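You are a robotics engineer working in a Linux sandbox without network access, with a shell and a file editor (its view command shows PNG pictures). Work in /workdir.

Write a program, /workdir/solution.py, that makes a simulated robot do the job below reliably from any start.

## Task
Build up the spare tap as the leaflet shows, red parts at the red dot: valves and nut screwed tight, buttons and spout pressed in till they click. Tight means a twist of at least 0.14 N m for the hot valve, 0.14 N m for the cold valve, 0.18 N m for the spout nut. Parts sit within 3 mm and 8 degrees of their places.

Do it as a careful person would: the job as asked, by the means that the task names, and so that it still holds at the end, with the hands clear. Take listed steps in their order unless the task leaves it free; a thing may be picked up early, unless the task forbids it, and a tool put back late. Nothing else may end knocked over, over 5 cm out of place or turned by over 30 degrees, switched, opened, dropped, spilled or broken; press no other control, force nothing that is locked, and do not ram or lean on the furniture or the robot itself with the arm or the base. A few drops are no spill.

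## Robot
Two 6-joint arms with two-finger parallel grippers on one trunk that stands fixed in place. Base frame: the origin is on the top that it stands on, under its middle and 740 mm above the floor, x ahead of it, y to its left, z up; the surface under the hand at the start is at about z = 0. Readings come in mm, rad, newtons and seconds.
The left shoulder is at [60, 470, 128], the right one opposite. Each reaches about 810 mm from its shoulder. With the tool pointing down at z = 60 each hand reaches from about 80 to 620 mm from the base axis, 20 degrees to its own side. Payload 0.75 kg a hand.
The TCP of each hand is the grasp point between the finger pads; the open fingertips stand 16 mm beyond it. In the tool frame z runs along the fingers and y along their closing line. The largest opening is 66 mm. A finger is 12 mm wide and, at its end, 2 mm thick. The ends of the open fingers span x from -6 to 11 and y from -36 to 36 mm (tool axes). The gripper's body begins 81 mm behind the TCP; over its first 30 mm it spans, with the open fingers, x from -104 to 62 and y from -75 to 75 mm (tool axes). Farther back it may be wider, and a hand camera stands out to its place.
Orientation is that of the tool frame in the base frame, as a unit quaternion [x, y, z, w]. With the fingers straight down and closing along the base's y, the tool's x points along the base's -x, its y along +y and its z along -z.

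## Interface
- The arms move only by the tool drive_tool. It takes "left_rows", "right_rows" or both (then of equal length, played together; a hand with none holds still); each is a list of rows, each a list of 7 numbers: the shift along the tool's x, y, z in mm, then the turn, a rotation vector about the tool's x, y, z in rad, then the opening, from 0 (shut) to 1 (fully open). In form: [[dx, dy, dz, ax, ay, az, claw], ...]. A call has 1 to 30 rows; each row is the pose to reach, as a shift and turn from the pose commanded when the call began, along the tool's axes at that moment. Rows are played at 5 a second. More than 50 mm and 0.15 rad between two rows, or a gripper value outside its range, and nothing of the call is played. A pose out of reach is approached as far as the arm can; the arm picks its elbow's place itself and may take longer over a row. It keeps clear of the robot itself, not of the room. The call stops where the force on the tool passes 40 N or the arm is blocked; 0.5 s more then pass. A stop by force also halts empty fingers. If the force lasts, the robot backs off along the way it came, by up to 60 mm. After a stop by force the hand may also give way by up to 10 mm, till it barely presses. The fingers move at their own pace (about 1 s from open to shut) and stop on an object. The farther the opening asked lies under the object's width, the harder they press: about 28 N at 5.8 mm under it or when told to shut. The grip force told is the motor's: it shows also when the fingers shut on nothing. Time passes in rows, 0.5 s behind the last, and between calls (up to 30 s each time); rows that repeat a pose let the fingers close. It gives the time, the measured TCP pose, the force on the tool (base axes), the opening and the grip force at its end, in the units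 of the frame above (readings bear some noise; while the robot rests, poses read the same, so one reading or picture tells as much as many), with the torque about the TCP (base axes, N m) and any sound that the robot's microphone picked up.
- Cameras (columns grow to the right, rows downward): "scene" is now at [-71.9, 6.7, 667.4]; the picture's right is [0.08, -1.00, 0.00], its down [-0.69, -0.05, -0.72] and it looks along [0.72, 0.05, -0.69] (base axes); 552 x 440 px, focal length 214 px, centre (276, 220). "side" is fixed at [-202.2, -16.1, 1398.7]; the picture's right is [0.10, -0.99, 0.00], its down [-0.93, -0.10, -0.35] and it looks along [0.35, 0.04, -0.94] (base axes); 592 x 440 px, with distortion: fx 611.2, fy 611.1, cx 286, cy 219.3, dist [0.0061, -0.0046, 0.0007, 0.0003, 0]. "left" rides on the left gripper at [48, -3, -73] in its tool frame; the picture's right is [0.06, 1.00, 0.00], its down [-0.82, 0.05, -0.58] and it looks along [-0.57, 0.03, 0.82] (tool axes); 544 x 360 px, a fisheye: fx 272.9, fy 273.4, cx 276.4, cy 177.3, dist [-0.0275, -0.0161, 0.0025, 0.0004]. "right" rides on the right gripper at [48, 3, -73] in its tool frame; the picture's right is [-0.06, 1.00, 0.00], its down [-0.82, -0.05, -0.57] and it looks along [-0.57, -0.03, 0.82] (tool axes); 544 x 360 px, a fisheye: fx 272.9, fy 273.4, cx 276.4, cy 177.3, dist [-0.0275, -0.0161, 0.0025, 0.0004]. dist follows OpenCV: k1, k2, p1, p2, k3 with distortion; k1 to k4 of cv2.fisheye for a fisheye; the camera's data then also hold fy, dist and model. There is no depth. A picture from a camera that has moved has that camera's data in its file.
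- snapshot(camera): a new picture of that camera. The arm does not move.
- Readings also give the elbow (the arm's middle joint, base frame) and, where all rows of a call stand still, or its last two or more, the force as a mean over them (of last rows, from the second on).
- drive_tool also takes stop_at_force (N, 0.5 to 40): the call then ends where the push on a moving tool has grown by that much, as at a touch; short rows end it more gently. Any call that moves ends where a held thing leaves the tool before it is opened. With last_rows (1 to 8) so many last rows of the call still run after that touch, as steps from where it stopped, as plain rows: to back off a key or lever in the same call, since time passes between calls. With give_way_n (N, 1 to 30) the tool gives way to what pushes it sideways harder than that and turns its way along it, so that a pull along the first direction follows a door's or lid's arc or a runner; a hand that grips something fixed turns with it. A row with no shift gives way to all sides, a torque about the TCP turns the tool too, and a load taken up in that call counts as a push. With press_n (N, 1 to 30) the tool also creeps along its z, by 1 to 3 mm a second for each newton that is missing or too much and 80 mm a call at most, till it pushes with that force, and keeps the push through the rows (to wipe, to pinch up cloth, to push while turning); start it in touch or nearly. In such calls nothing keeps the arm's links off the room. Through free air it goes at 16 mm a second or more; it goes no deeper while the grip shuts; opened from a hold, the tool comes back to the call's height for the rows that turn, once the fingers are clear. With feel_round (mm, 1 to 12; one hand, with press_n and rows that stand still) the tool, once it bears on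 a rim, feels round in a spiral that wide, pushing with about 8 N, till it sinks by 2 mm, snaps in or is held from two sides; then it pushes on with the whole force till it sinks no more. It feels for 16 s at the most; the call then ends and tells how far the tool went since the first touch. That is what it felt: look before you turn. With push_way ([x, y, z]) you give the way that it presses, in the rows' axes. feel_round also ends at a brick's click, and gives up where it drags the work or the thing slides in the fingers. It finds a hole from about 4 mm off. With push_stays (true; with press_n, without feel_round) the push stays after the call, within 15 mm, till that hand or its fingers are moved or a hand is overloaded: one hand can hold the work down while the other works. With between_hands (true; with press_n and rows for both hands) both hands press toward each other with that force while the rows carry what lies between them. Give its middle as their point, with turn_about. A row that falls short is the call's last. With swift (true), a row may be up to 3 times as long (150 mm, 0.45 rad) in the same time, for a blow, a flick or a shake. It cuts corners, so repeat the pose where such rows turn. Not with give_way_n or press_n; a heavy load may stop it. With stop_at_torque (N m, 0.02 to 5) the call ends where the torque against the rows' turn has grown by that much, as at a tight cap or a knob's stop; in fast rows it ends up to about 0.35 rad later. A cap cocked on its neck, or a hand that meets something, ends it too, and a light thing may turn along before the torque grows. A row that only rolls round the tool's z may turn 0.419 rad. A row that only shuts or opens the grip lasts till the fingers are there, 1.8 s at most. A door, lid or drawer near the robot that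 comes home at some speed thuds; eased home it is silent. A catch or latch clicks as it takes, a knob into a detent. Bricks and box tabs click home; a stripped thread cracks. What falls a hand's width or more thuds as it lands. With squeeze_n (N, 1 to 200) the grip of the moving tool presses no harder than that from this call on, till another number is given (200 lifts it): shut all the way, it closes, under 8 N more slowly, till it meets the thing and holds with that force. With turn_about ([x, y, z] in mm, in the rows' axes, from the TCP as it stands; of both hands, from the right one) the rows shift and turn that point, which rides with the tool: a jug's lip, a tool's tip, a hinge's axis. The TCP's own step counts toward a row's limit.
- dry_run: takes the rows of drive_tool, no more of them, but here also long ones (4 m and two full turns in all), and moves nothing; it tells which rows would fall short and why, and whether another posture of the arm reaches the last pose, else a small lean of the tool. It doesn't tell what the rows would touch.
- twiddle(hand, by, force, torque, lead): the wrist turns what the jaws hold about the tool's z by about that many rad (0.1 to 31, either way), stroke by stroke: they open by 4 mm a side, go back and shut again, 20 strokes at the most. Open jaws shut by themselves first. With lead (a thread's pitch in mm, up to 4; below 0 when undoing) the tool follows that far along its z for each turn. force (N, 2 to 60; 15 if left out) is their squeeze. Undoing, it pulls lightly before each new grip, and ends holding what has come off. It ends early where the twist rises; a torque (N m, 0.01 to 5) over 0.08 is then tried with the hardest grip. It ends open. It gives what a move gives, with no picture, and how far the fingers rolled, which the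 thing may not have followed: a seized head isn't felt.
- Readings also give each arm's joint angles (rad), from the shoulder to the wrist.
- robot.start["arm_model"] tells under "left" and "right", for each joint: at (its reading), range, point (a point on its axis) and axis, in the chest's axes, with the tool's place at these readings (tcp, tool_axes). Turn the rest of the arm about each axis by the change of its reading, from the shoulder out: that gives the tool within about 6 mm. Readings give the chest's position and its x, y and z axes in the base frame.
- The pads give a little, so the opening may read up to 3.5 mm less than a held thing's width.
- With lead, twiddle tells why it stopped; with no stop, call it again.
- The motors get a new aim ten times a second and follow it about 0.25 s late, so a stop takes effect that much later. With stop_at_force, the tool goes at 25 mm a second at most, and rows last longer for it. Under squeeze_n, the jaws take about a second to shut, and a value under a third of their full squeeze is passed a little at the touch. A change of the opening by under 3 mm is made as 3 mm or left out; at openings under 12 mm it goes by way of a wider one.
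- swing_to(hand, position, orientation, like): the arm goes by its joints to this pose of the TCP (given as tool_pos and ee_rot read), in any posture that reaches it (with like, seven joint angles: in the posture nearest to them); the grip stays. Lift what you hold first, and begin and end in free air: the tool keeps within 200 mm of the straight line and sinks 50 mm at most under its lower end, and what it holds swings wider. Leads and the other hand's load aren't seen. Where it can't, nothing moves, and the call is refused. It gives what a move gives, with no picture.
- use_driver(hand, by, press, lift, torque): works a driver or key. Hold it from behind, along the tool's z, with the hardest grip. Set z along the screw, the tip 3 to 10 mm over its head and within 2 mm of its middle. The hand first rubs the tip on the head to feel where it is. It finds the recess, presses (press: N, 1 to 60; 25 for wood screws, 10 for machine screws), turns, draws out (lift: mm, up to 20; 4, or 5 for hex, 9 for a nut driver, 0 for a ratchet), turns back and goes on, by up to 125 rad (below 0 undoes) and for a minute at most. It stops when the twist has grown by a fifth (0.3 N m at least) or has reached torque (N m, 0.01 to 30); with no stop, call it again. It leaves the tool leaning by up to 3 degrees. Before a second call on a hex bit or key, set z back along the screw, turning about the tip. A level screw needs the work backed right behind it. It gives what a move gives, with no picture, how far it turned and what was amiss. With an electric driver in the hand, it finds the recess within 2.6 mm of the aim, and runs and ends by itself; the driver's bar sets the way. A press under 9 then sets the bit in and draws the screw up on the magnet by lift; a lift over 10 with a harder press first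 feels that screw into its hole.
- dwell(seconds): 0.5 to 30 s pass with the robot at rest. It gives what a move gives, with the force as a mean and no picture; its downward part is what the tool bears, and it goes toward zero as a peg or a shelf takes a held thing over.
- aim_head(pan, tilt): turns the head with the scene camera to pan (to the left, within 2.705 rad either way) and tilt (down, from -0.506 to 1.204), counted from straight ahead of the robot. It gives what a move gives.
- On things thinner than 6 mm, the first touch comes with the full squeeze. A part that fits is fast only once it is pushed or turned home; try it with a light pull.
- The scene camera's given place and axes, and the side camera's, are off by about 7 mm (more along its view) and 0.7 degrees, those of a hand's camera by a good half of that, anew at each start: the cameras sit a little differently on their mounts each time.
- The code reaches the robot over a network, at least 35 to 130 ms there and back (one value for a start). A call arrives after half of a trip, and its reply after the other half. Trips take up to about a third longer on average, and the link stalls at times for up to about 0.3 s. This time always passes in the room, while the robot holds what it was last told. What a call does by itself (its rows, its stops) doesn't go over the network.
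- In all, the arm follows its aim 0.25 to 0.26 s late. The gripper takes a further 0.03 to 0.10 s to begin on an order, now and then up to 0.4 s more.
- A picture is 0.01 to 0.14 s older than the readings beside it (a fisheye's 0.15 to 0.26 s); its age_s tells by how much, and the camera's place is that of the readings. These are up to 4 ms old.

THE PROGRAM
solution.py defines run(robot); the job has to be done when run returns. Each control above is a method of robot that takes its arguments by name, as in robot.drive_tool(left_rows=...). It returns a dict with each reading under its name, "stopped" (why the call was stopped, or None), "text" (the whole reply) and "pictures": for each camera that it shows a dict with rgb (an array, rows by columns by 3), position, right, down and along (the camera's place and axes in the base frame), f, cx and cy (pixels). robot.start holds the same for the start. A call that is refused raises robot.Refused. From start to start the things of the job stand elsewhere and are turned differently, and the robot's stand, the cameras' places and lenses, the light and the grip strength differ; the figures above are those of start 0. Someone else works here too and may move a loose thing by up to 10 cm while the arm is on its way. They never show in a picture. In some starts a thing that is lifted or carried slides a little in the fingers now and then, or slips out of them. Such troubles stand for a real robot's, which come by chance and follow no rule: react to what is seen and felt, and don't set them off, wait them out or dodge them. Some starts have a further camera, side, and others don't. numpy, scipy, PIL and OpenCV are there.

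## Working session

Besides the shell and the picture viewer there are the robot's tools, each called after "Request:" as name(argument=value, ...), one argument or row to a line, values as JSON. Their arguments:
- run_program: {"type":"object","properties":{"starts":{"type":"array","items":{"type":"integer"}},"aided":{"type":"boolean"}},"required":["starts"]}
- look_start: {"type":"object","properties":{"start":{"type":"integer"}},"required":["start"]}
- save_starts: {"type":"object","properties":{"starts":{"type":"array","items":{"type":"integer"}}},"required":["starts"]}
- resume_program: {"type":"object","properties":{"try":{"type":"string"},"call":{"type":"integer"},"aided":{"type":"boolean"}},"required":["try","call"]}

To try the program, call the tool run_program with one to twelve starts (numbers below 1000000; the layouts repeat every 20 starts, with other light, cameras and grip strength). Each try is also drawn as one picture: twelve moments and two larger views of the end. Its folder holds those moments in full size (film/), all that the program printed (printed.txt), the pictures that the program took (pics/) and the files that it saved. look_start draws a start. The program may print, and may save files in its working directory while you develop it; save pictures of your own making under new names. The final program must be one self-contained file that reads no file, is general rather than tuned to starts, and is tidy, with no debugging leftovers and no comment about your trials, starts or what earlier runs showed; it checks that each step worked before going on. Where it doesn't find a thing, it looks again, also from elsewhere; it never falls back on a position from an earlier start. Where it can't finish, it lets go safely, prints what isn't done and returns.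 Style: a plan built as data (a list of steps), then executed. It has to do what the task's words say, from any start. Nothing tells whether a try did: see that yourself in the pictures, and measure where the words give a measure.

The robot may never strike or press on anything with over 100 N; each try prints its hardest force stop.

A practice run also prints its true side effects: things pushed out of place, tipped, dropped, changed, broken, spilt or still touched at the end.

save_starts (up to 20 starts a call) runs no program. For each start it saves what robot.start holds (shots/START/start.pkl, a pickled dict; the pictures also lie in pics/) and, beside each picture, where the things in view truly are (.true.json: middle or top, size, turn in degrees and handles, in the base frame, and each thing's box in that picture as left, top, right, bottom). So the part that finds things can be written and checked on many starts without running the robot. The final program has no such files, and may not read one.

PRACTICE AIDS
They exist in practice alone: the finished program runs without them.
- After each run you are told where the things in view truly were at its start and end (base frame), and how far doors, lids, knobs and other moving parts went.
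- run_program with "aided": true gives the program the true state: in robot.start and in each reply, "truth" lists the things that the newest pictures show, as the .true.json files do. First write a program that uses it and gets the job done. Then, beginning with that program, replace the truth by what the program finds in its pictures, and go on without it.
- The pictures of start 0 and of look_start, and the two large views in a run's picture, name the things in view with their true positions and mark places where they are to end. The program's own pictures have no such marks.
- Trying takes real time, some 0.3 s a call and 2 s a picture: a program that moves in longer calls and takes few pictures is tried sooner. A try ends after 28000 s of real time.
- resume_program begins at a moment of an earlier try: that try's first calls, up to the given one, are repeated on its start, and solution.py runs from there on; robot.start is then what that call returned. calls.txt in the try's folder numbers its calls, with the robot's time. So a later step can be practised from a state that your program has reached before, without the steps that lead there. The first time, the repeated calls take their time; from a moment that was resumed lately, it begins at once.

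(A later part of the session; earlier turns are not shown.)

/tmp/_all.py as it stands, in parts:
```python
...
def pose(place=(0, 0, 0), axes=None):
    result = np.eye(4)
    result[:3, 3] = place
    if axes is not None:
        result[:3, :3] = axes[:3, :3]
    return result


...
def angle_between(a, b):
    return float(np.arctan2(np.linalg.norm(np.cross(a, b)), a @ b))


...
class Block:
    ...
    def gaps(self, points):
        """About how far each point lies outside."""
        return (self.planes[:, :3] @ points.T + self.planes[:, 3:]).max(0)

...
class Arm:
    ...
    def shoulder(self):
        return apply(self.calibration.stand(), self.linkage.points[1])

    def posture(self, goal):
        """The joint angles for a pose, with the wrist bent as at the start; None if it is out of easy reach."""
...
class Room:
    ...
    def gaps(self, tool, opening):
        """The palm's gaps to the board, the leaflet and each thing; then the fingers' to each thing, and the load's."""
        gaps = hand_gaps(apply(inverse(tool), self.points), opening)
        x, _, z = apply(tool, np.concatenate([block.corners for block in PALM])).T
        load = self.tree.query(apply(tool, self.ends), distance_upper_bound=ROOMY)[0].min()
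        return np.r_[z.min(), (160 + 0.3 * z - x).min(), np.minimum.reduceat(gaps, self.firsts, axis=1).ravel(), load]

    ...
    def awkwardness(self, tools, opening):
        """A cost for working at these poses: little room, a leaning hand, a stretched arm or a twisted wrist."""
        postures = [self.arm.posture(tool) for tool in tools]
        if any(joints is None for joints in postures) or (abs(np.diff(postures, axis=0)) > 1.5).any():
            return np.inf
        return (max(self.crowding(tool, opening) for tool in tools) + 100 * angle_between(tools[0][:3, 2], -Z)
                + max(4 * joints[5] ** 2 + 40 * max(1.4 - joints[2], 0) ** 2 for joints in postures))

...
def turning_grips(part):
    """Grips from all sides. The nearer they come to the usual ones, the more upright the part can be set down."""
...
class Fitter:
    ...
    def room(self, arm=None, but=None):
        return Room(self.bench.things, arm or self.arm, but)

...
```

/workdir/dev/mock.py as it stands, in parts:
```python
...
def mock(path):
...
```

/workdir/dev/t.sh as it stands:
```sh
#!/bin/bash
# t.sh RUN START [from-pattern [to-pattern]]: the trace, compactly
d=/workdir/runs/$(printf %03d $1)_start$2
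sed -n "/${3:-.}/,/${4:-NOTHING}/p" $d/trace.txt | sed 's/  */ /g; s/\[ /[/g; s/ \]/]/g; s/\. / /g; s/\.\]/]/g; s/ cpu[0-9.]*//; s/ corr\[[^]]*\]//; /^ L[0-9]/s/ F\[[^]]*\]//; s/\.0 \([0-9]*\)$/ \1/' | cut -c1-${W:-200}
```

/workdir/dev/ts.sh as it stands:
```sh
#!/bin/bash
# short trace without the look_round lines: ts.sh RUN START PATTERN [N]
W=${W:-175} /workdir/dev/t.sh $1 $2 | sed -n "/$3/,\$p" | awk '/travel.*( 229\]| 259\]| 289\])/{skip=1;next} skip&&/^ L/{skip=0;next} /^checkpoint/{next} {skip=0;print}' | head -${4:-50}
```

```bash
cd /workdir; W=150 dev/ts.sh 72 143 "STEP 11" 60 | head -60
```

```text
STEP 11 cross head onto the cold valve
 choose_hand 6 right lean0 spare20 own0
 choose_hand inf left
 travel l c1357 to[-70.1 358.2 217.8] yaw-40 miss[0.3 0.9 -1.7] elbow2.04
 travel r c1358 to[27.3 -260.7 49.7] yaw-25 miss[1.4 0.6 -0.6] elbow2.16
 L454 r c1359 m0.26 | head m0.25/168 at[25.2 -259 -0.1] tilt[-0.1 -0.5] yaw20 true[25 -260 -0.1] -70 0
 L455 r c1361 m0.20 | head m0.17/209 at[25.3 -259.1 -0.1] tilt[-0.2 -0.5] yaw20 true[25 -260 -0.1] -70 0
 trim None c1362 miss[0.1 -0.4 0.1]
 jaws 0 -> 23.2 grip 33.0
 L456 r c1365 m0.22 | head m0.20/173 at[25.9 -259.1 -0.2] tilt[-0 -0.6] yaw20 true[25 -260 -0.1] -70 2
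 L457 r c1367 m0.32 | head m0.22/174 at[26.4 -258.5 27.6] tilt[0.2 -0.5] yaw21 hand[2.5 0.1 19.9] true[26 -259 28.9] -70 2
 [1370 drive_tool] heard: thud
 jaws 30.2 -> 30.2 grip 0.0
 jaws 60 -> 60.2 grip 0.1
 jaws 0 -> 0.0 grip 25.4
PRINT cross head onto the cold valve: dropped on purpose at 0.52 [35.1 -185.6 108.2]
 jaws 0.0 -> 0.0 grip 25.6
 travel r c1387 to[-73.6 -321.8 216.8] yaw40 miss[-0.1 -1.2 -2.6] elbow2.04
 travel l c1396 to[-70.1 358.2 217.8] yaw-40 miss[-0.7 0.2 -2.8] elbow2.04
 travel r c1397 to[-3 -191.2 108.3] yaw-40 miss[1 1.2 -1.7] elbow1.94
 L466 r c1398 m0.26 | head m0.00/0 at[27.6 -216.9 0] tilt[-0 -0] yaw-6 true[28 -217 -0.1] -96 0
 travel r c1399 to[-10.6 -228.7 108.3] yaw17 miss[-0.4 -0.7 -0.9] elbow2.05
 L467 r c1400 m0.24 | head m0.00/0 at[27.6 -216.9 0] tilt[-0 -0] yaw-6 true[28 -217 -0.1] -96 0
 travel r c1401 to[16.9 -255.5 78.3] yaw74 miss[-0.4 -0.5 -0.4] elbow2.11
 L468 r c1402 m0.26 | head m0.00/0 at[27.6 -216.9 0] tilt[-0 -0] yaw-6 true[28 -217 -0.1] -96 0
 inspect True head at[27.9 -216.8 9.1] tilt0 m0.27/531 true(array([28., -217., 9]), -96.0, 0)
 choose_hand 127 right lean0 spare20 own0
 choose_hand inf left
PRINT cross head onto the cold valve: the right hand finds no free way
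 jaws 43.3 -> 43.8 grip 0.2
 travel r c1416 to[-73.6 -321.8 216.9] yaw40 miss[-0.8 -0.8 -1.4] elbow2.04
 travel l c1425 to[-70.1 358.2 217.8] yaw-40 miss[0.2 3 -3.3] elbow2.03
 travel r c1426 to[-3 -191.1 108.3] yaw-40 miss[0.7 1.4 -1.3] elbow1.94
 L477 r c1427 m0.27 | head m0.00/0 at[27.6 -216.9 -0] tilt[-0 0] yaw174 true[28 -217 -0.1] -96 0
 travel r c1428 to[-10.6 -228.7 108.3] yaw17 miss[-1.5 -2 -0.3] elbow2.05
 L478 r c1429 m0.25 | head m0.00/0 at[27.6 -216.9 -0] tilt[-0 0] yaw174 true[28 -217 -0.1] -96 0
 travel r c1430 to[16.9 -255.4 78.3] yaw74 miss[-0.3 0.2 0.6] elbow2.12
 L479 r c1431 m0.26 | head m0.00/0 at[27.6 -216.9 -0] tilt[-0 0] yaw174 true[28 -217 -0.1] -96 0
 inspect True head at[27.8 -216.8 9.1] tilt0 m0.27/532 true(array([28., -217., 9]), -96.0, 0)
 choose_hand 130 right lean0 spare20 own0
 choose_hand inf left
PRINT cross head onto the cold valve: the right hand finds no free way
 jaws 43.3 -> 43.8 grip 0.1
 travel r c1445 to[-73.6 -321.7 216.9] yaw40 miss[-0.1 -0.9 -1.9] elbow2.04
 travel l c1454 to[-70.1 358.3 217.8] yaw-40 miss[-1.4 0.6 -2.3] elbow2.04
 travel r c1455 to[-2.9 -191.1 108.3] yaw-40 miss[0.6 2.3 -1.3] elbow1.94
 L488 r c1456 m0.27 | head m0.00/0 at[27.6 -216.8 -0] tilt[0 -0] yaw-96 true[28 -217 -0.1] -96 0
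 travel r c1457 to[-10.6 -228.7 108.3] yaw17 miss[-0.4 -0.5 -0.2] elbow2.05
 L489 r c1458 m0.24 | head m0.00/0 at[27.6 -216.8 -0] tilt[0 -0] yaw-96 true[28 -217 -0.1] -96 0
 travel r c1459 to[16.9 -255.4 78.3] yaw74 miss[1.4 1.1 -0.1] elbow2.12
 L490 r c1460 m0.26 | head m0.00/0 at[27.6 -216.8 -0] tilt[0 -0] yaw-96 true[28 -217 -0.1] -96 0
 inspect True head at[28 -216.8 9.1] tilt0 m0.28/532 true(array([28., -217., 9]), -96.0, 0)
 choose_hand 130 right lean0 spare20 own0
 choose_hand inf left
PRINT cross head onto the cold valve: the right hand finds no free way
 jaws 43.3 -> 43.8 grip 0.0
 travel r c1474 to[-73.6 -321.7 216.9] yaw40 miss[-0.1 -0.8 -1.2] elbow2.04
 travel l c1483 to[-70.1 358.3 217.9] yaw-40 miss[-0.4 2.4 -3.2] elbow2.03
 travel r c1484 to[-3 -191.1 108.3] yaw-40 miss[-0.8 2.5 -1.3] elbow1.94
 L499 r c1485 m0.27 | head m0.00/0 at[27.6 -216.9 -0] tilt[-0 -0] yaw-96 true[28 -217 -0.1] -96 0
```

```bash
cd /workdir; W=150 dev/ts.sh 72 151 "STEP 12" 400 | grep -v "travel\|m0.00/0" | head -40; W=150 dev/ts.sh 72 151 "STEP 14" 400 | grep -v "travel\|m0.00/0" | head -24
```

```text
STEP 12 blue button pressed in
 choose_hand 0 right lean0 spare20 own0
 choose_hand inf left
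 L269 r c825 m0.31 | button m0.30/58 at[-60.7 -244.6 -0.1] tilt[-0 0.1] yaw-0 true[-59 -245 0.3] -90 0
 L270 r c827 m0.33 | button m0.32/76 at[-60.7 -244.6 -0.1] tilt[0 0.1] yaw-0 true[-59 -245 0.3] -90 0
 trim None c827 miss[-0.5 0.6 -0.5]
 jaws 0 -> 16.8 grip 33.3
 L271 r c830 m0.34 | button m0.33/51 at[-60 -244.8 -0.1] tilt[0.2 0.2] yaw-1 true[-58 -245 0.3] -90 0
 L272 r c832 m0.36 | button m0.36/50 at[-60.5 -245.7 28.5] tilt[0.9 0.9] yaw-0 hand[1.6 -0 18.9] true[-59 -246 29.3] -90 0
 [835 drive_tool] heard: thud
 jaws 23.8 -> 23.8 grip 0.0
 jaws 60 -> 60.0 grip 0.1
 jaws 0 -> 0.0 grip 25.1
PRINT blue button pressed in: dropped on purpose at 0.45 [-24 -182 111]
 jaws 0.0 -> 0.0 grip 25.0
 inspect False button at[44.5 -138.6 12.7] tilt72 m0.10/148 true(array([-23., -182., 19]), -84.0, 0)
 inspect False button at[47.5 -132.3 1.8] tilt126 m0.10/102 true(array([-23., -182., 19]), -84.0, 0)
 inspect False button at[24.9 -134.1 63.4] tilt14 m0.11/130 true(array([-23., -182., 19]), -84.0, 0)
 inspect True button at[46 -185.9 2.6] tilt23 m0.13/85 true(array([-23., -182., 19]), -84.0, 0)
 choose_hand 140 right lean17 spare9 own44
 choose_hand inf left
 L293 r c888 m0.24 | button m0.02/39 at[46.2 -188.1 -2.7] tilt[-2 21.9] yaw-157 true[-23 -182 13.3] -84 0
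PRINT blue button pressed in: the button isn't where it was
 jaws 25.6 -> 26.0 grip 0.1
 inspect True button at[41.3 -121 8.5] tilt89 m0.15/99 true(array([-23., -182., 19]), -84.0, 0)
 choose_hand inf left
 choose_hand 674 right lean80 spare9 own578
 choose_hand inf left
 L304 r c917 m0.19 | button m0.05/79 at[36.9 -117.4 8.3] tilt[44.6 -35.9] yaw51 true[-23 -182 13.3] -84 0
PRINT blue button pressed in: the button isn't where it was
 jaws 25.6 -> 26.0 grip 0.0
 inspect False button at[44.7 -131.6 8.5] tilt89 m0.10/189 true(array([-23., -182., 19]), -84.0, 0)
 inspect True button at[49.1 -128.2 3.6] tilt62 m0.20/43 true(array([-23., -182., 19]), -84.0, 0)
 choose_hand inf left
 choose_hand 1114 right lean100 spare9 own568
 choose_hand inf left
 L317 r c949 m0.20 | button m0.08/68 at[39.4 -125.1 -2.6] tilt[53.1 9.7] yaw-22 true[-23 -182 13.3] -84 0
PRINT blue button pressed in: the button isn't where it was
 jaws 25.6 -> 26.0 grip 0.1
 inspect True button at[44.6 -151.1 10.5] tilt79 m0.13/147 true(array([-23., -182., 19]), -84.0, 0)
STEP 14 spout pressed in
 choose_hand 37 right lean20 spare20 own0
 choose_hand inf left
 L361 r c1091 m0.25 | spout m0.31/166 at[112.1 -246.3 0.8] tilt[-1.1 2.8] yaw-89 true[111 -185 92] -178 3
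 L362 r c1093 m0.24 | spout m0.25/214 at[112 -245.1 0.9] tilt[-1.1 2.4] yaw-89 true[111 -185 92] -178 3
 trim None c1093 miss[0.4 0.1 -0.3]
 jaws 0 -> 16.0 grip 33.1
 L363 r c1096 m0.26 | spout m0.25/200 at[111.9 -245.4 1.1] tilt[-0.6 2.5] yaw-88 true[111 -185 93] -178 3
 L364 r c1098 m0.19 | spout m0.25/228 at[112.4 -244.1 49.5] tilt[-0.9 1.9] yaw-88 hand[36.2 1.6 99.4] true[111 -184 141] -178 3
 jaws 23.0 -> 22.8 grip 0.1
 jaws 60 -> 60.0 grip 0.1
 jaws 0 -> 0.0 grip 26.2
PRINT spout pressed in: dropped on purpose at 0.60 [73 -90.6 90.9]
 jaws 0.0 -> 0.0 grip 26.0
 inspect False spout at[125.6 -256.9 0] tilt0 m0.04/788 true(array([95., -62., 33]), -126.0, 100)
 inspect False spout at[124.9 -214.3 28.4] tilt39 m0.05/422 true(array([95., -62., 33]), -126.0, 100)
 inspect False spout at[-9.7 32.8 185.6] tilt169 m0.08/309 true(array([95., -62., 33]), -126.0, 100)
PRINT spout pressed in: no sight of the spout
 jaws 66.0 -> 66.0 grip 0.0
 inspect False spout at[137.1 -271.3 9.1] tilt12 m0.04/619 true(array([95., -62., 33]), -126.0, 100)
 inspect False spout at[44.2 153.6 6] tilt12 m0.06/568 true(array([95., -62., 33]), -126.0, 100)
 inspect False spout at[-14.3 -74.7 188.5] tilt178 m0.06/558 true(array([95., -62., 33]), -126.0, 100)
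PRINT spout pressed in: no sight of the spout
 jaws 66.0 -> 66.0 grip 0.0
```

```bash
cd /workdir; cat dev/w2.py; cat dev/y1.py; sed -n 1,200p dev/devfoot.py | cut -c1-220 | head -90; ls runs/072_start140 | head -30
```

```text
"""parts at rest against the jig or the body: is there a free grip?"""
from mock import *
kind=sys.argv[1]; N=int(sys.argv[2]); n={'jumper':1,'washer':2,'valve':5,'seal':6,'nut':7,'shroud':8,'head':11,'button':12}[kind]
f,spare,hot=mock(f'/workdir/runs/{os.environ.get("R","067_start71")}/ck_{n}.pkl'); b=f.bench; P=lib._print
v=min([t for t in spare if t.kind==kind],key=lambda t:t.place[1,3]); others=[t for t in b.things if t is not v]; port=PLAN[n].port*hot
def dense(solid):
    if isinstance(solid,Turned):
        rings=np.concatenate([np.linspace(a,c,int(np.linalg.norm(c-a)/2)+1,endpoint=False) for a,c in zip(solid.corners,np.roll(solid.corners,-1,0))])
        return np.array([(r*np.cos(a),r*np.sin(a),z) for r,z in rings for a in np.linspace(0,6.283,int(3*r)+3,endpoint=False)])
    return solid.skin()
own=np.concatenate([apply(s.frame,dense(s)) for s in v.solids])
tree=cKDTree(np.concatenate([apply(t.place@s.frame,dense(s)) for t in others[1:] for s in t.solids]))
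def hits(place):
    p=apply(place,own); return min(s.gaps(p).min() for s in b.board.solids[1:])<0 or tree.query(p,distance_upper_bound=2)[0].min()<1.2
def cases(N):
    rng=np.random.default_rng(3)
    if kind=='valve': yield pickle.load(open('v211.pkl','rb'))
    while N:
        tilt=rng.choice({'valve':[1.6],'jumper':[0,1.8,1.8],'washer':[0],'seal':[0],'head':[0,3.14]}.get(kind,[0,1.57,3.14]))
        place=laid_down(v,pose([rng.uniform(-70,70),rng.uniform(-170,-30),30],rot(rng.uniform(0,6.3)*Z)@rot(tilt*Y)@rot(rng.uniform(0,6.3)*Z)))
        if hits(place): continue
        m=apply(place,v.middle); way=unit((np.array([10,-60,0])-m)*[1,1,0]); gap=rng.choice([0,0,2,5])
        for _ in range(200):
            if hits(pose((gap+.5)*way)@place): break
            place=pose(.5*way)@place
        N-=1; yield place
if __name__=='__main__':
  for k,place in enumerate(cases(N)):
    if len(sys.argv)>3 and str(k) not in sys.argv[3:]: continue
    v.place=place; t0=time.time()
    choice=usual=f.choose_hand(v,carrying_grips(v),port)
    if usual[0]>CRAMPED: choice=min(usual,f.choose_hand(v,turning_grips(v)),key=lambda c:c[0])
    drawn=choice[0]>SNAGGED
    if drawn: P(f'[{choice[0]:.0f}]',end=''); choice=f.choose_hand(v,list(drawing_grips(v,freeing_shifts(v,f.room(but=v),choice.grip) if choice.grip else [])))
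    c,a,g=choice; line=f'{k} at{apply(place,v.middle)[:2].round()} t{np.degrees(tilt_of(place)):.0f} {c:.0f}'
    if c<np.inf:
        room=f.room(a,but=v); T=place@pose(getattr(g,'shift',0*Z))@g.tool; w=min(g.hold.width+g.spare,66)
        gap=hand_gaps(apply(inverse(T),np.r_[tree.data,np.concatenate([np.linspace(p,q,80) for s in b.board.solids[1:] for p,q,_ in s.lines])]),w)[-1].min()
        line+=f' own{g.cost:.0f} cg{room.closing_gap(T,g.hold.width,w):.1f} gap{gap:.1f}'+(f' way{T[:2,1]} tip{apply(T,fingertips(0))[:,2].min():.0f} w{g.hold.width:.0f} by{(g.spare-5)/2:.0f}' if drawn else '')
        if gap>0.3 and not drawn and len(sys.argv)<4: P('.',end=''); continue
    P(line,f'{time.time()-t0:.0f}s')
def experiment(robot):
    if RESUME:
        f, spare, hot, part = restore(robot, glob.glob(f'/workdir/runs/{RESUME[0]}*')[0] + f'/ck_{RESUME[1]}.pkl'); FOCUS[0] = part
        return steps(f, spare, hot, int(str(RESUME[1]).split('_')[0]), *(RESUME[2:] or [99]), part=part)
    for t in robot.start.get('truth', []):
        if t['name'] == 'mixer body': ORIGIN[0] = np.array([t['centre'][0] - 37, t['centre'][1], 24.])
    f = Fitter(Rec(robot)); spare = [Thing(step.kind, colour=step.colour) for step in PLAN]
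    hot = f.survey(spare); say('SURVEY', hot, [(t.kind, t.place[:3, 3]) for t in spare])
    steps(f, spare, hot, 0, LAST)
LAST = 99


# ======================= development only =======================
import pickle, os, time, copy, sys, traceback
np.set_printoptions(precision=1, suppress=True, linewidth=200)
VERB = [1]; NL = [0]; RECS = []; LOG = []
def say(*a):
    LOG.append(' '.join(str(x) for x in a))
    if RECS: open('trace.txt', 'a').write(LOG[-1] + '\n')
class Rec:
    """robot proxy that logs all calls"""
    def __init__(s, robot, start=None):
        s._r = robot; s.start = start or robot.start; s.Refused = robot.Refused; s.calls = 0; s.log = []; s.truth = robot.start.get('truth'); s.t = 0; s.shot = robot.start['pictures'].get('left'); s.known = {}; RECS.appe
    def __getattr__(s, name):
        f = getattr(s._r, name)
        def call(**kw):
            t0 = time.time(); r = f(**kw); s.calls += 1; r['wall'] = time.time() - t0
            s.log.append((name, kw, {k: v for k, v in r.items() if k not in ('pictures', 'text')}))
            if 'truth' in r: s.truth = r['truth']
            if 't' in r: s.t = r['t']
            if name == 'snapshot': s.shot = r['pictures'][kw['camera']]
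            extra = [l for l in r.get('text', '').split('\n') if name != 'snapshot' and l and not l.startswith(('t:', 'left', 'right', 'chest', 'head pan', 'stops so far'))]
            if extra or r.get('stopped'): say(f'   [{s.calls} {name}] ' + ' | '.join(extra))
            return r
        return call
ARMF = ('joints', 'width', 'mount', 'aim', 'opening', 'droop', 'adrift', 'clicked', 'force', 'torque')
def state_of(b):
    return dict(flags=[(t.placed, t.lost) for t in b.things], homes=[t.home for t in b.things], things=[(t.kind, t.colour, t.place.copy(), t.doubt.copy(), t.holder and t.holder.side, t.match) for t in b.things], stands={
                arms={k: {f: copy.deepcopy(getattr(a, f)) for f in ARMF} for k, a in b.arms.items()},
                cal=(b.calibration.base.copy(), b.calibration.state.copy(), b.calibration.doubt.copy()))
def set_state(b, st):
    b.things = []
    for kind, colour, place, doubt, holder, seen in st['things']:
        t = Thing(kind, place.copy(), doubt.copy(), colour); t.holder = holder and b.arms[holder]; t.match = seen; b.things.append(t)
    b.board, b.body = b.things[:2]
    for t, h in zip(b.things, st.get('homes') or [t.place for t in b.things]): t.home = h
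    for t, h in zip(b.things, st.get('flags', [])): t.placed, t.lost = h
    for i, k in st.get('stands', {}).items(): b.things[i].stand = b.things[k]
    for k, a in b.arms.items():
        for f in ARMF: setattr(a, f, copy.deepcopy(st['arms'][k].get(f, False)))
    b.calibration.base, b.calibration.state, b.calibration.doubt = (x.copy() for x in st['cal'])
_look = Bench.look
FOCUS = [None]
NAMES = {'jumper': 'jumper', 'washer': 'washer', 'valve': 't valve|d valve', 'seal': 'seal', 'nut': 'nut', 'shroud': 'shroud', 'head': 'head', 'button': 'button', 'spout': 'neck'}
HALF = {'jumper': 17.6, 'washer': 1.1, 'valve': 34.6, 'seal': 1.8, 'nut': 9.2, 'shroud': 17.2, 'head': 9.1, 'button': 5.7}
def true_of(b, part, truth=None, origin=None):
    """nearest true thing of that kind: centre in the board's frame, yaw, tilt"""
    truth = truth or b.robot.truth
    if not truth: return None
    origin = ORIGIN[0] if origin is None else origin
    c = [(np.array(t['centre']) - origin, t['yaw'], t['tilt']) for t in truth if any(n in t['name'] for n in NAMES[part.kind].split('|'))]
    return min(c, key=lambda x: np.linalg.norm(x[0] - part.where()[:3, 3]), default=None)
ORIGIN = [np.zeros(3)]
def look(self, arm, picture=None, **kw):
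    if picture is not None and self.robot.calls == 0: self.robot.shot = self.robot.start['pictures'][arm.side]
    picture = picture or self.snapshot(arm)
    before = state_of(self); e0 = arm.tool(); t0 = time.process_time()
    s = _look(self, arm, picture, **kw)
    d = step_to(e0, arm.tool()); p = FOCUS[0]
    shot = dict(self.robot.shot); ok, shot['rgb'] = cv2.imencode('.png', picture.rgb)
    pickle.dump(dict(shot=shot, side=arm.side, before=before, after=state_of(self), eye=picture.eye, match=s.match, truth=self.robot.truth, call=self.robot.calls, origin=ORIGIN[0],
                     focus=self.things.index(p) if p in self.things else None, matches={self.things.index(t): (m, s.samples[t]) for t, m in s.matches.items()}), open(f'L{NL[0]:03d}.pkl', 'wb'))
    line = f'  L{NL[0]} {arm.side[0]} c{self.robot.calls} m{s.match:.2f} corr{d[:3]} F{arm.force} cpu{time.process_time()-t0:.1f}'
    if p is not None:
        W = p.where(); t = true_of(self, p)
        line += f' | {p.kind} m{s.matches.get(p, 0):.2f}/{s.samples.get(p, 0)} at{W[:3,3]} tilt{np.degrees(W[:2,2])} yaw{np.degrees(heading(W[:3,0])):.0f}'
        if p.holder: line += f' hand{p.place[:3,3]}'
        if t: line += f' true{t[0] - Z * HALF.get(p.kind, 0)} {t[1]} {t[2]}'
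    say(line); NL[0] += 1
    return s
Bench.look = look
def traced(cls, name, show=lambda *a, **k: ''):
    f = getattr(cls, name)
    def g(self, *a, **k):
        r = f(self, *a, **k); say(f'    {name}', show(self, r, *a, **k)); return r
    setattr(cls, name, g)
def yaw_of(T): return np.degrees(heading(-T[:3, 0]))
traced(Arm, 'jaws', lambda s, r, *a, **k: f'{a[0]} -> {s.width} grip {s.robot.log[-1][2][s.side + "_gripper_force"]}')
traced(Arm, 'trim', lambda s, r, g, p, *a, **k: f'{r} c{s.robot.calls} miss{s.miss(g, p)[:3]}')
traced(Arm, 'peck', lambda s, r, st, p, *a, **k: f'c{s.robot.calls} step{st[:3]} -> {apply(s.tool(), p)} F{s.force}')
traced(Arm, 'roll', lambda s, r, a, *x, **k: f'{a:.3f} q{s.joints[5]:.3f} twist {s.twist():.2f} w{s.width} F{s.force}')
traced(Arm, 'bear', lambda s, r, f, p, *a: f'{f:.0f} F{s.force} T{10*s.torque} at{apply(s.tool(), p)} w{s.width}')
traced(Fitter, 'travel', lambda s, r, g: f'{s.arm.side[0]} c{s.arm.robot.calls} to{g[:3,3]} yaw{yaw_of(g):.0f} miss{s.arm.miss(g, Z)[:3]} elbow{s.arm.joints[2]:.2f}')
def down(p, yaw=0): return pose(p, rot(Z * np.radians(yaw)) @ DOWN)
def lean(p, yaw, tilt): return pose(p, rot(Z * np.radians(yaw)) @ rot(-Y * np.radians(tilt)) @ DOWN)
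def pack(p): return {k: (cv2.imencode('.png', v)[1] if k == 'rgb' else v) for k, v in p.shot.items()}, p.eye
def unpack(shot, eye):
    p = Picture({**shot, 'rgb': cv2.imdecode(shot['rgb'], 1)}); p.eye = eye; return p
_pinit = Picture.__init__
def pinit(self, shot): _pinit(self, shot); self.shot = shot
L000.pkl
L001.pkl
L002.pkl
L003.pkl
L004.pkl
L005.pkl
L006.pkl
L007.pkl
L008.pkl
L009.pkl
L010.pkl
L011.pkl
L012.pkl
L013.pkl
L014.pkl
L015.pkl
L016.pkl
L017.pkl
L018.pkl
L019.pkl
L020.pkl
L021.pkl
L022.pkl
L023.pkl
L024.pkl
L025.pkl
L026.pkl
L027.pkl
L028.pkl
L029.pkl
```

```bash
cd /workdir; sed -n 90,200p dev/devfoot.py | cut -c1-260; cat dev/mock.py dev/mp.py | cut -c1-240; ls runs/072_start140/ck* runs/072_start148/ck_6* runs/072_start151/ck_1[24]* | xargs -n1 basename | tr '\n' ' '; W=120 dev/t.sh 72 151 "STEP 14" | grep " L3[6-8]" | cut -c1-40 | head -24 | tr '\n' ';'
```

```text
def pinit(self, shot): _pinit(self, shot); self.shot = shot
Picture.__init__ = pinit
traced(Fitter, 'inspect', lambda s, r, part, *a: f'{r} {part.kind} at{apply(part.place, Z * HALF.get(part.kind, 0))} tilt{np.degrees(tilt_of(part.place)):.0f} m{LASTF[0].match:.2f}/{LASTF[0].samples:.0f} true{true_of(s.bench, part)}')
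_fits = fits_near; LASTF = [0]
def fits_near(*a):
    r = _fits(*a); LASTF[0] = r[0]; return r
traced(Fitter, 'choose_hand', lambda s, r, *a, **k: f'{r[0]:.0f} {r[1].side}' + (f' lean{np.degrees(angle_between(r[2].tool[:3, 2], -Z)):.0f} spare{r[2].spare} own{r[2].cost:.0f}' if r[2] else ''))
traced(Fitter, 'free_spot', lambda s, r, *a: f'{r[:3, 3]} tilt{np.degrees(tilt_of(r)):.0f}')
def checkpoint(f, name, spare, hot, part=None):
    b = f.bench; gone = part is not None and part not in b.things
    if gone: b.things.append(part)
    st = state_of(b); st.update(calls=b.robot.calls, start={k: v for k, v in b.robot.start.items()}, NL=NL[0], origin=ORIGIN[0], arm=f.arm and f.arm.side, grip=f.grip and (f.grip.tool, f.grip.approach, tuple(f.grip.hold)),
        spare=[b.things.index(t) for t in spare], hot=hot, part=b.things.index(part) if part else None, first=[pack(p) for p in f.first_round])
    if gone: b.things.remove(part)
    st['start']['pictures'] = {k: v for k, v in st['start']['pictures'].items() if k != 'side'}
    pickle.dump(st, open(f'ck_{name}.pkl', 'wb')); say('checkpoint', name, 'after call', b.robot.calls)
def restore(robot, path):
    st = pickle.load(open(path, 'rb'))
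    f = Fitter(Rec(robot, st['start'])); b = f.bench; set_state(b, st); b.robot.calls = st['calls']; NL[0] = st['NL']; ORIGIN[0] = st['origin']
    f.arm = st['arm'] and b.arms[st['arm']]; f.grip = st.get('grip') and Grip(*st['grip'][:2], Hold(*st['grip'][2])); f.first_round = [unpack(*p) for p in st.get('first', [])]
    return f, [b.things[i] for i in st['spare']], st['hot'], st['part'] and b.things[st['part']]
_print = print
def print(*a): say('PRINT', *a); _print(f'c{RECS[-1].calls}' if RECS else '', *a)
real_run = run
def run(robot):
    t0 = time.time()
    try: experiment(robot)
    except Exception: print(traceback.format_exc()[-500:].replace('^', '').replace('~', ''))
    finally:
        print('wall', round(time.time() - t0), 'cpu', round(time.process_time()))
        if RECS: pickle.dump(RECS[-1].log, open('log.pkl', 'wb'))
_rec = Fitter.recover
def steps(f, spare, hot, first=0, last=99, part=None):
    b = f.bench; count = [0]
    def recover(self, p, port, lost):
        count[0] += 1; checkpoint(f, f'{n}_{count[0]}', spare, hot, p); _rec(self, p, port, lost)
    Fitter.recover = recover
    for n, step in list(enumerate(PLAN))[first:last]:
        port = step.port * hot
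        if part is None:
            checkpoint(f, n, spare, hot)
            part = min((p for p in spare if (p.kind, p.colour) == (step.kind, step.colour)), key=lambda p: abs(p.place[1, 3] - port)); spare.remove(part)
        else:
            def once(f, part, port, skill=step.skill, todo=[1]):
                if todo: todo.pop(); raise Lost('resumed')
                return skill(f, part, port)
            step = step._replace(skill=once)
        say('STEP', n, step.text); FOCUS[0] = part
        carry_out(f, step, part, port); part = None
    checkpoint(f, last, spare, hot); f.withdraw(False); print('done', NL[0], 'looks')
"""kinematic stand-in for the robot: exercises the planning code"""
from lib import *
import lib
def mock(path):
    st=pickle.load(open(path,'rb'))
    class R(Fake):
        def __init__(s): s.start=st['start']
    f,spare,hot,part=restore(R(),path); lib.RECS.clear(); b=f.bench; b.robot.log=[(0,0,{'left_gripper_force':0,'right_gripper_force':0})]; b.robot.truth=None
    def send(a,rows,aim,**o):
        a.aim=aim; a.joints=aim-a.droop-SAG*a.linkage.forward(aim)[1][2]; a.width=a.opening or (f.grip.hold.width if f.grip else 0); b.robot.calls+=1; a.force=np.zeros(3)
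        return {'stopped':None}
    def look(s,arm,picture=None):
        for t in s.things: t.match=0.3
    Arm.send=send; Arm.anchor=lambda a:setattr(a,'adrift',False); Bench.look=look; Fitter.sees_load=lambda s,p,**k:True
    Arm.twist=lambda a:0.6*(a.opening==0); Arm.bear=lambda a,*x:setattr(a,'clicked',True); lib.FRICTION_LAG=0; lib.SAG*=0
    for a in b.arms.values(): a.droop*=0
    if os.environ.get('SHIFT'): b.calibration.base[:2,3]-=eval(os.environ['SHIFT'])
    return f,spare,hot
if __name__=='__main__':
    f,spare,hot=mock(f'/workdir/runs/060_start{sys.argv[1]}/ck_0.pkl'); t0=time.time()
    for step in PLAN:
        port=step.port*hot; part=min((p for p in spare if (p.kind,p.colour)==(step.kind,step.colour)),key=lambda p:abs(p.place[1,3]-port)); spare.remove(part)
        lib.LOG.clear(); step.skill(f,part,port); lib._print(*[l.split()[1]+l.split()[2][0] for l in lib.LOG if 'choose' in l],end=' ')
    f.withdraw(False); lib._print('ok')
import sys,cv2,glob,numpy as np
d=glob.glob(f'/workdir/runs/{int(sys.argv[1]):03d}_start{sys.argv[2]}')[0]
ims=[]
for n in sys.argv[3:]:
    f=glob.glob(f'{d}/pics/{int(n):03d}_*.png')[0]; im=cv2.imread(f); g=min(110/np.median(im),2.2); im=np.clip(im*g,0,255).astype('u1')
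    cv2.putText(im,f.split('/')[-1],(5,20),0,0.6,(0,255,255),1); ims.append(im)
while len(ims)%3: ims.append(0*ims[0])
cv2.imwrite('/workdir/v/a.png',np.vstack([np.hstack(ims[i:i+3]) for i in range(0,len(ims),3)]))
ck_0.pkl ck_1.pkl ck_10.pkl ck_10_1.pkl ck_11.pkl ck_12.pkl ck_12_1.pkl ck_13.pkl ck_13_1.pkl ck_13_2.pkl ck_13_3.pkl ck_13_4.pkl ck_13_5.pkl ck_13_6.pkl ck_14.pkl ck_15.pkl ck_1_1.pkl ck_2.pkl ck_2_1.pkl ck_2_2.pkl ck_3.pkl ck_4.pkl ck_4_1.pkl ck_4_2.pkl ck_4_3.pkl ck_4_4.pkl ck_4_5.pkl ck_4_6.pkl ck_5.pkl ck_5_1.pkl ck_5_2.pkl ck_5_3.pkl ck_6.pkl ck_6_1.pkl ck_6_2.pkl ck_6_3.pkl ck_6_4.pkl ck_6_5.pkl ck_6_6.pkl ck_7.pkl ck_7_1.pkl ck_8.pkl ck_8_1.pkl ck_9.pkl ck_9_1.pkl ck_6.pkl ck_6_1.pkl ck_6_2.pkl ck_6_3.pkl ck_6_4.pkl ck_6_5.pkl ck_6_6.pkl ck_12.pkl ck_12_1.pkl ck_12_2.pkl ck_12_3.pkl ck_12_4.pkl ck_12_5.pkl ck_12_6.pkl ck_14.pkl ck_14_1.pkl ck_14_2.pkl ck_14_3.pkl ck_14_4.pkl ck_14_5.pkl ck_14_6.pkl  L361 r c1091 m0.25 | spout m0.31/166 at; L362 r c1093 m0.24 | spout m0.25/214 at; L363 r c1096 m0.26 | spout m0.25/200 at; L364 r c1098 m0.19 | spout m0.25/228 at; L365 r c1112 m0.16 | spout m0.01/178 at; L366 r c1114 m0.20 | spout m-0.00/18 at; L367 r c1116 m0.18 | spout m0.01/106 at; L368 r c1118 m0.19 | spout m0.00/0 at[7; L369 l c1121 m0.18 | spout m0.00/80 at[; L370 l c1123 m0.19 | spout m0.08/19 at[; L371 l c1125 m0.23 | spout m0.00/0 at[7; L372 l c1127 m0.18 | spout m0.00/0 at[7; L373 r c1130 m0.22 | spout m0.00/0 at[1; L374 r c1132 m0.30 | spout m0.00/0 at[1; L375 r c1134 m0.19 | spout m0.00/0 at[1; L376 r c1136 m0.21 | spout m0.00/0 at[6; L377 r c1138 m0.22 | spout m0.00/0 at[6; L378 r c1140 m0.19 | spout m0.00/0 at[6; L379 l c1143 m0.19 | spout m0.00/0 at[-; L380 l c1145 m0.18 | spout m0.00/0 at[-; L381 l c1147 m0.18 | spout m0.00/0 at[-; L382 l c1153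 m0.20 | spout m0.01/66 at[; L383 l c1155 m0.19 | spout m0.12/21 at[; L384 l c1157 m0.25 | spout m0.00/0 at[7;
```

```bash
cd /workdir; cp -r src dev/old8; cat dev/lib.py | cut -c1-200; cat > dev/w5.py <<'E'
"""why does the lying valve get no better grip?"""
from mock import *
f,spare,hot=mock('/workdir/runs/072_start140/ck_4_3.pkl'); b=f.bench; P=lib._print
v=[t for t in b.things if t.kind=='valve' and t.colour=='red'][0]; P(v.place[:3,2:].T)
arm=b.arms['left']; room=f.room(arm,but=v); P(arm.shoulder(), arm.linkage.limits.T)
P([(t.kind,t.place[:2,3].round()) for t in b.things if t.place[1,3]>90])
for g in sorted(turning_grips(v),key=lambda g:g.cost):
    if g.spare<20 or g.cost>380: continue
    tools=[v.place@pose(s*g.approach)@g.tool for s in (0,.5,1,1.5)]
    ps=[arm.posture(t) for t in tools]
    P(f'{g.cost:.0f} lean{np.degrees(angle_between(tools[0][:3,2],-Z)):.0f} x{tools[0][2,0]:.1f}',[p is not None for p in ps],ps[0],f'{room.awkwardness(tools,40):.0f}',room.gaps(tools[0],40)[:2],room.gaps(tools[0],40)[2:].min())
E
cd dev; export OMP_NUM_THREADS=1 OPENBLAS_NUM_THREADS=1; python3 w5.py
```

```text
import glob,pickle,sys,os,time
_src=''.join(open(f).read() for f in sorted(glob.glob('/workdir/src/[a-y]_*.py')))+open('/workdir/dev/devfoot.py').read()
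open('/tmp/_all.py','w').write(_src)
exec(compile(_src,'/tmp/_all.py','exec'))
Bench.look=_look
class Fake:
    Refused=Exception
    def __init__(s,n=0): s.start=pickle.load(open(f'/workdir/shots/{n}/start.pkl','rb'))
_B=[]
def loadlook(f,when='after'):
    r=pickle.load(open(f,'rb')); shot=dict(r['shot']); shot['rgb']=cv2.imdecode(shot['rgb'],1); c=Picture(shot)
    if not _B: _B.append(Bench(Fake()))
    b=copy.copy(_B[0]); b.calibration=copy.copy(b.calibration); b.arms={k:copy.copy(a) for k,a in b.arms.items()}
    for a in b.arms.values(): a.calibration=b.calibration
    set_state(b,r[when]); a=b.arms[r['side']]; c.eye=r['eye'] if when=='after' else a.tool()@a.mount; c.name=f.split('/')[-1][:-4]+' '+r['side']; c.rec=r; c.fingers=[(finger_shape(a.width),inverse(a.m
    return b,a,c
def loadsnap(f):
    r=pickle.load(open(f,'rb')); h=list(r['pictures'])[0]; c=Picture(r['pictures'][h]); c.truth=r.get('truth'); c.state=r.get('state'); c.hand=h; c.name=f.split('/')[-1][:-4]
    c.told=c.eye.copy()
    return c
def toolpose(st,h): return pose(st[h+'_tool_pos'],Rotation.from_quat(st[h+'_ee_rot']).as_matrix())
def draw(c,rowsets,S=2,crop=None,flip=True,label=None,gamma=0.8):
    rgb=(255*(c.rgb/255.)**gamma).astype(np.uint8)
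    im=cv2.resize(rgb,None,fx=S,fy=S,interpolation=cv2.INTER_CUBIC)
    cols=[(0,255,0),(255,0,255),(0,255,255),(255,255,0)]
    for k,rows in enumerate(rowsets):
        P=rows[:,0] if rows.ndim==3 else rows
        for u in (c.pixels(P)+0.5)*S-0.5:
            if abs(u).max()<5000: cv2.circle(im,tuple(np.round(u*8).astype(int)),7 if S>2 else 4,cols[k%4],-1,cv2.LINE_AA,3)
    if crop: im=im[int(crop[1]*S):int(crop[3]*S),int(crop[0]*S):int(crop[2]*S)]
    im=np.ascontiguousarray(im[::-1,::-1] if flip else im)
    cv2.putText(im,label or getattr(c,'name',''),(3,14),0,0.45,(255,255,0),1,cv2.LINE_AA)
    return im
def overlay(b,a,c,**kw):
    s=Sighting.__new__(Sighting); s.arm,s.picture,s.places=a,c,{t:t.place for t in b.things}; o=s.outlines(b.things); e=[np.zeros((0,3,3))]
    return draw(c,[np.concatenate(e+[r for t,r in o.items() if not t.holder]),np.concatenate(e+[r for t,r in o.items() if t.holder])],**kw)
def sheet(ims,cols,out='/workdir/v/a.png'):
    h=max(i.shape[0] for i in ims); w=max(i.shape[1] for i in ims)
    W=np.zeros((h*((len(ims)+cols-1)//cols),w*cols,3),np.uint8)
    for k,i in enumerate(ims): W[k//cols*h:k//cols*h+i.shape[0],k%cols*w:k%cols*w+i.shape[1]]=i
    cv2.imwrite(out,W[...,::-1])

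def viewof(f):
    b,a,c=loadlook(f); return b,c
[[ -0.5   0.9  -0.1]
 [-80.4 151.8  15.4]]
[-259.8  490.9  102.8] [[-3.1 -1.8  0.  -3.1 -1.8 -3.1]
 [ 3.1  1.2  3.1  3.1  2.2  3.1]]
[('shroud', array([ 55., 165.])), ('head', array([ 25., 260.])), ('valve stand', array([-15., 175.])), ('washer stand', array([-90., 100.])), ('button', array([-60., 245.])), ('valve', array([-80., 152.]))]
262 lean48 x-0.7 [True, False, False, False] [ 1.1 -0.1  2.7  0.  -0.2  0.1] inf [ 17.6 236.8] 7.1807025190300635
262 lean48 x0.7 [False, False, False, False] None inf [-14.2 237. ] 1.334987333188792
270 lean50 x0.7 [True, True, True, True] [ 0.9 -0.1  2.7  2.2  0.5  1. ] inf [-19.9 213. ] -2.18305078540169
270 lean50 x0.7 [True, True, True, True] [ 1.3 -0.1  2.7 -2.2  0.5 -0.9] inf [-19.9 262.2] 3.9064804691084305
314 lean38 x-0.6 [False, False, True, True] None inf [ 34.7 232.3] 8.604260382796618
314 lean38 x0.6 [False, False, False, False] None inf [ 13.1 232.8] 10.13458156138799
325 lean40 x0.6 [True, True, True, True] [ 0.9 -0.1  2.6  1.5  0.4  1.7] 233 [  6.7 207.5] 5.76814888649726
325 lean40 x0.6 [True, True, True, True] [ 1.3 -0.1  2.6 -1.4  0.4 -1.6] 160 [  6.7 261.4] 6.017732808155085
362 lean50 x-0.7 [True, True, True, True] [ 1.3 -0.1  2.7 -2.1  0.4  2.2] 106 [ 18.  263.2] 5.886940543516165
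362 lean50 x-0.7 [True, True, True, True] [ 0.9 -0.1  2.7  2.2  0.4 -2.1] 105 [ 18.  213.3] 5.37069585936376
367 lean28 x-0.5 [True, True, True, True] [ 1.1 -0.1  2.4  0.   0.3  0. ] 48 [ 51.1 226.6] 9.467757915335039
367 lean28 x0.5 [False, False, False, False] None inf [ 40.4 227.3] 12.546707058260878
376 lean31 x0.5 [True, True, True, True] [ 1.3 -0.1  2.4 -0.8  0.5 -2.3] 81 [ 33.  256.5] 7.313466461785254
376 lean31 x0.5 [True, True, True, True] [ 0.9 -0.1  2.4  0.9  0.5  2.3] 82 [ 33.  201.3] 8.794456187024885
```

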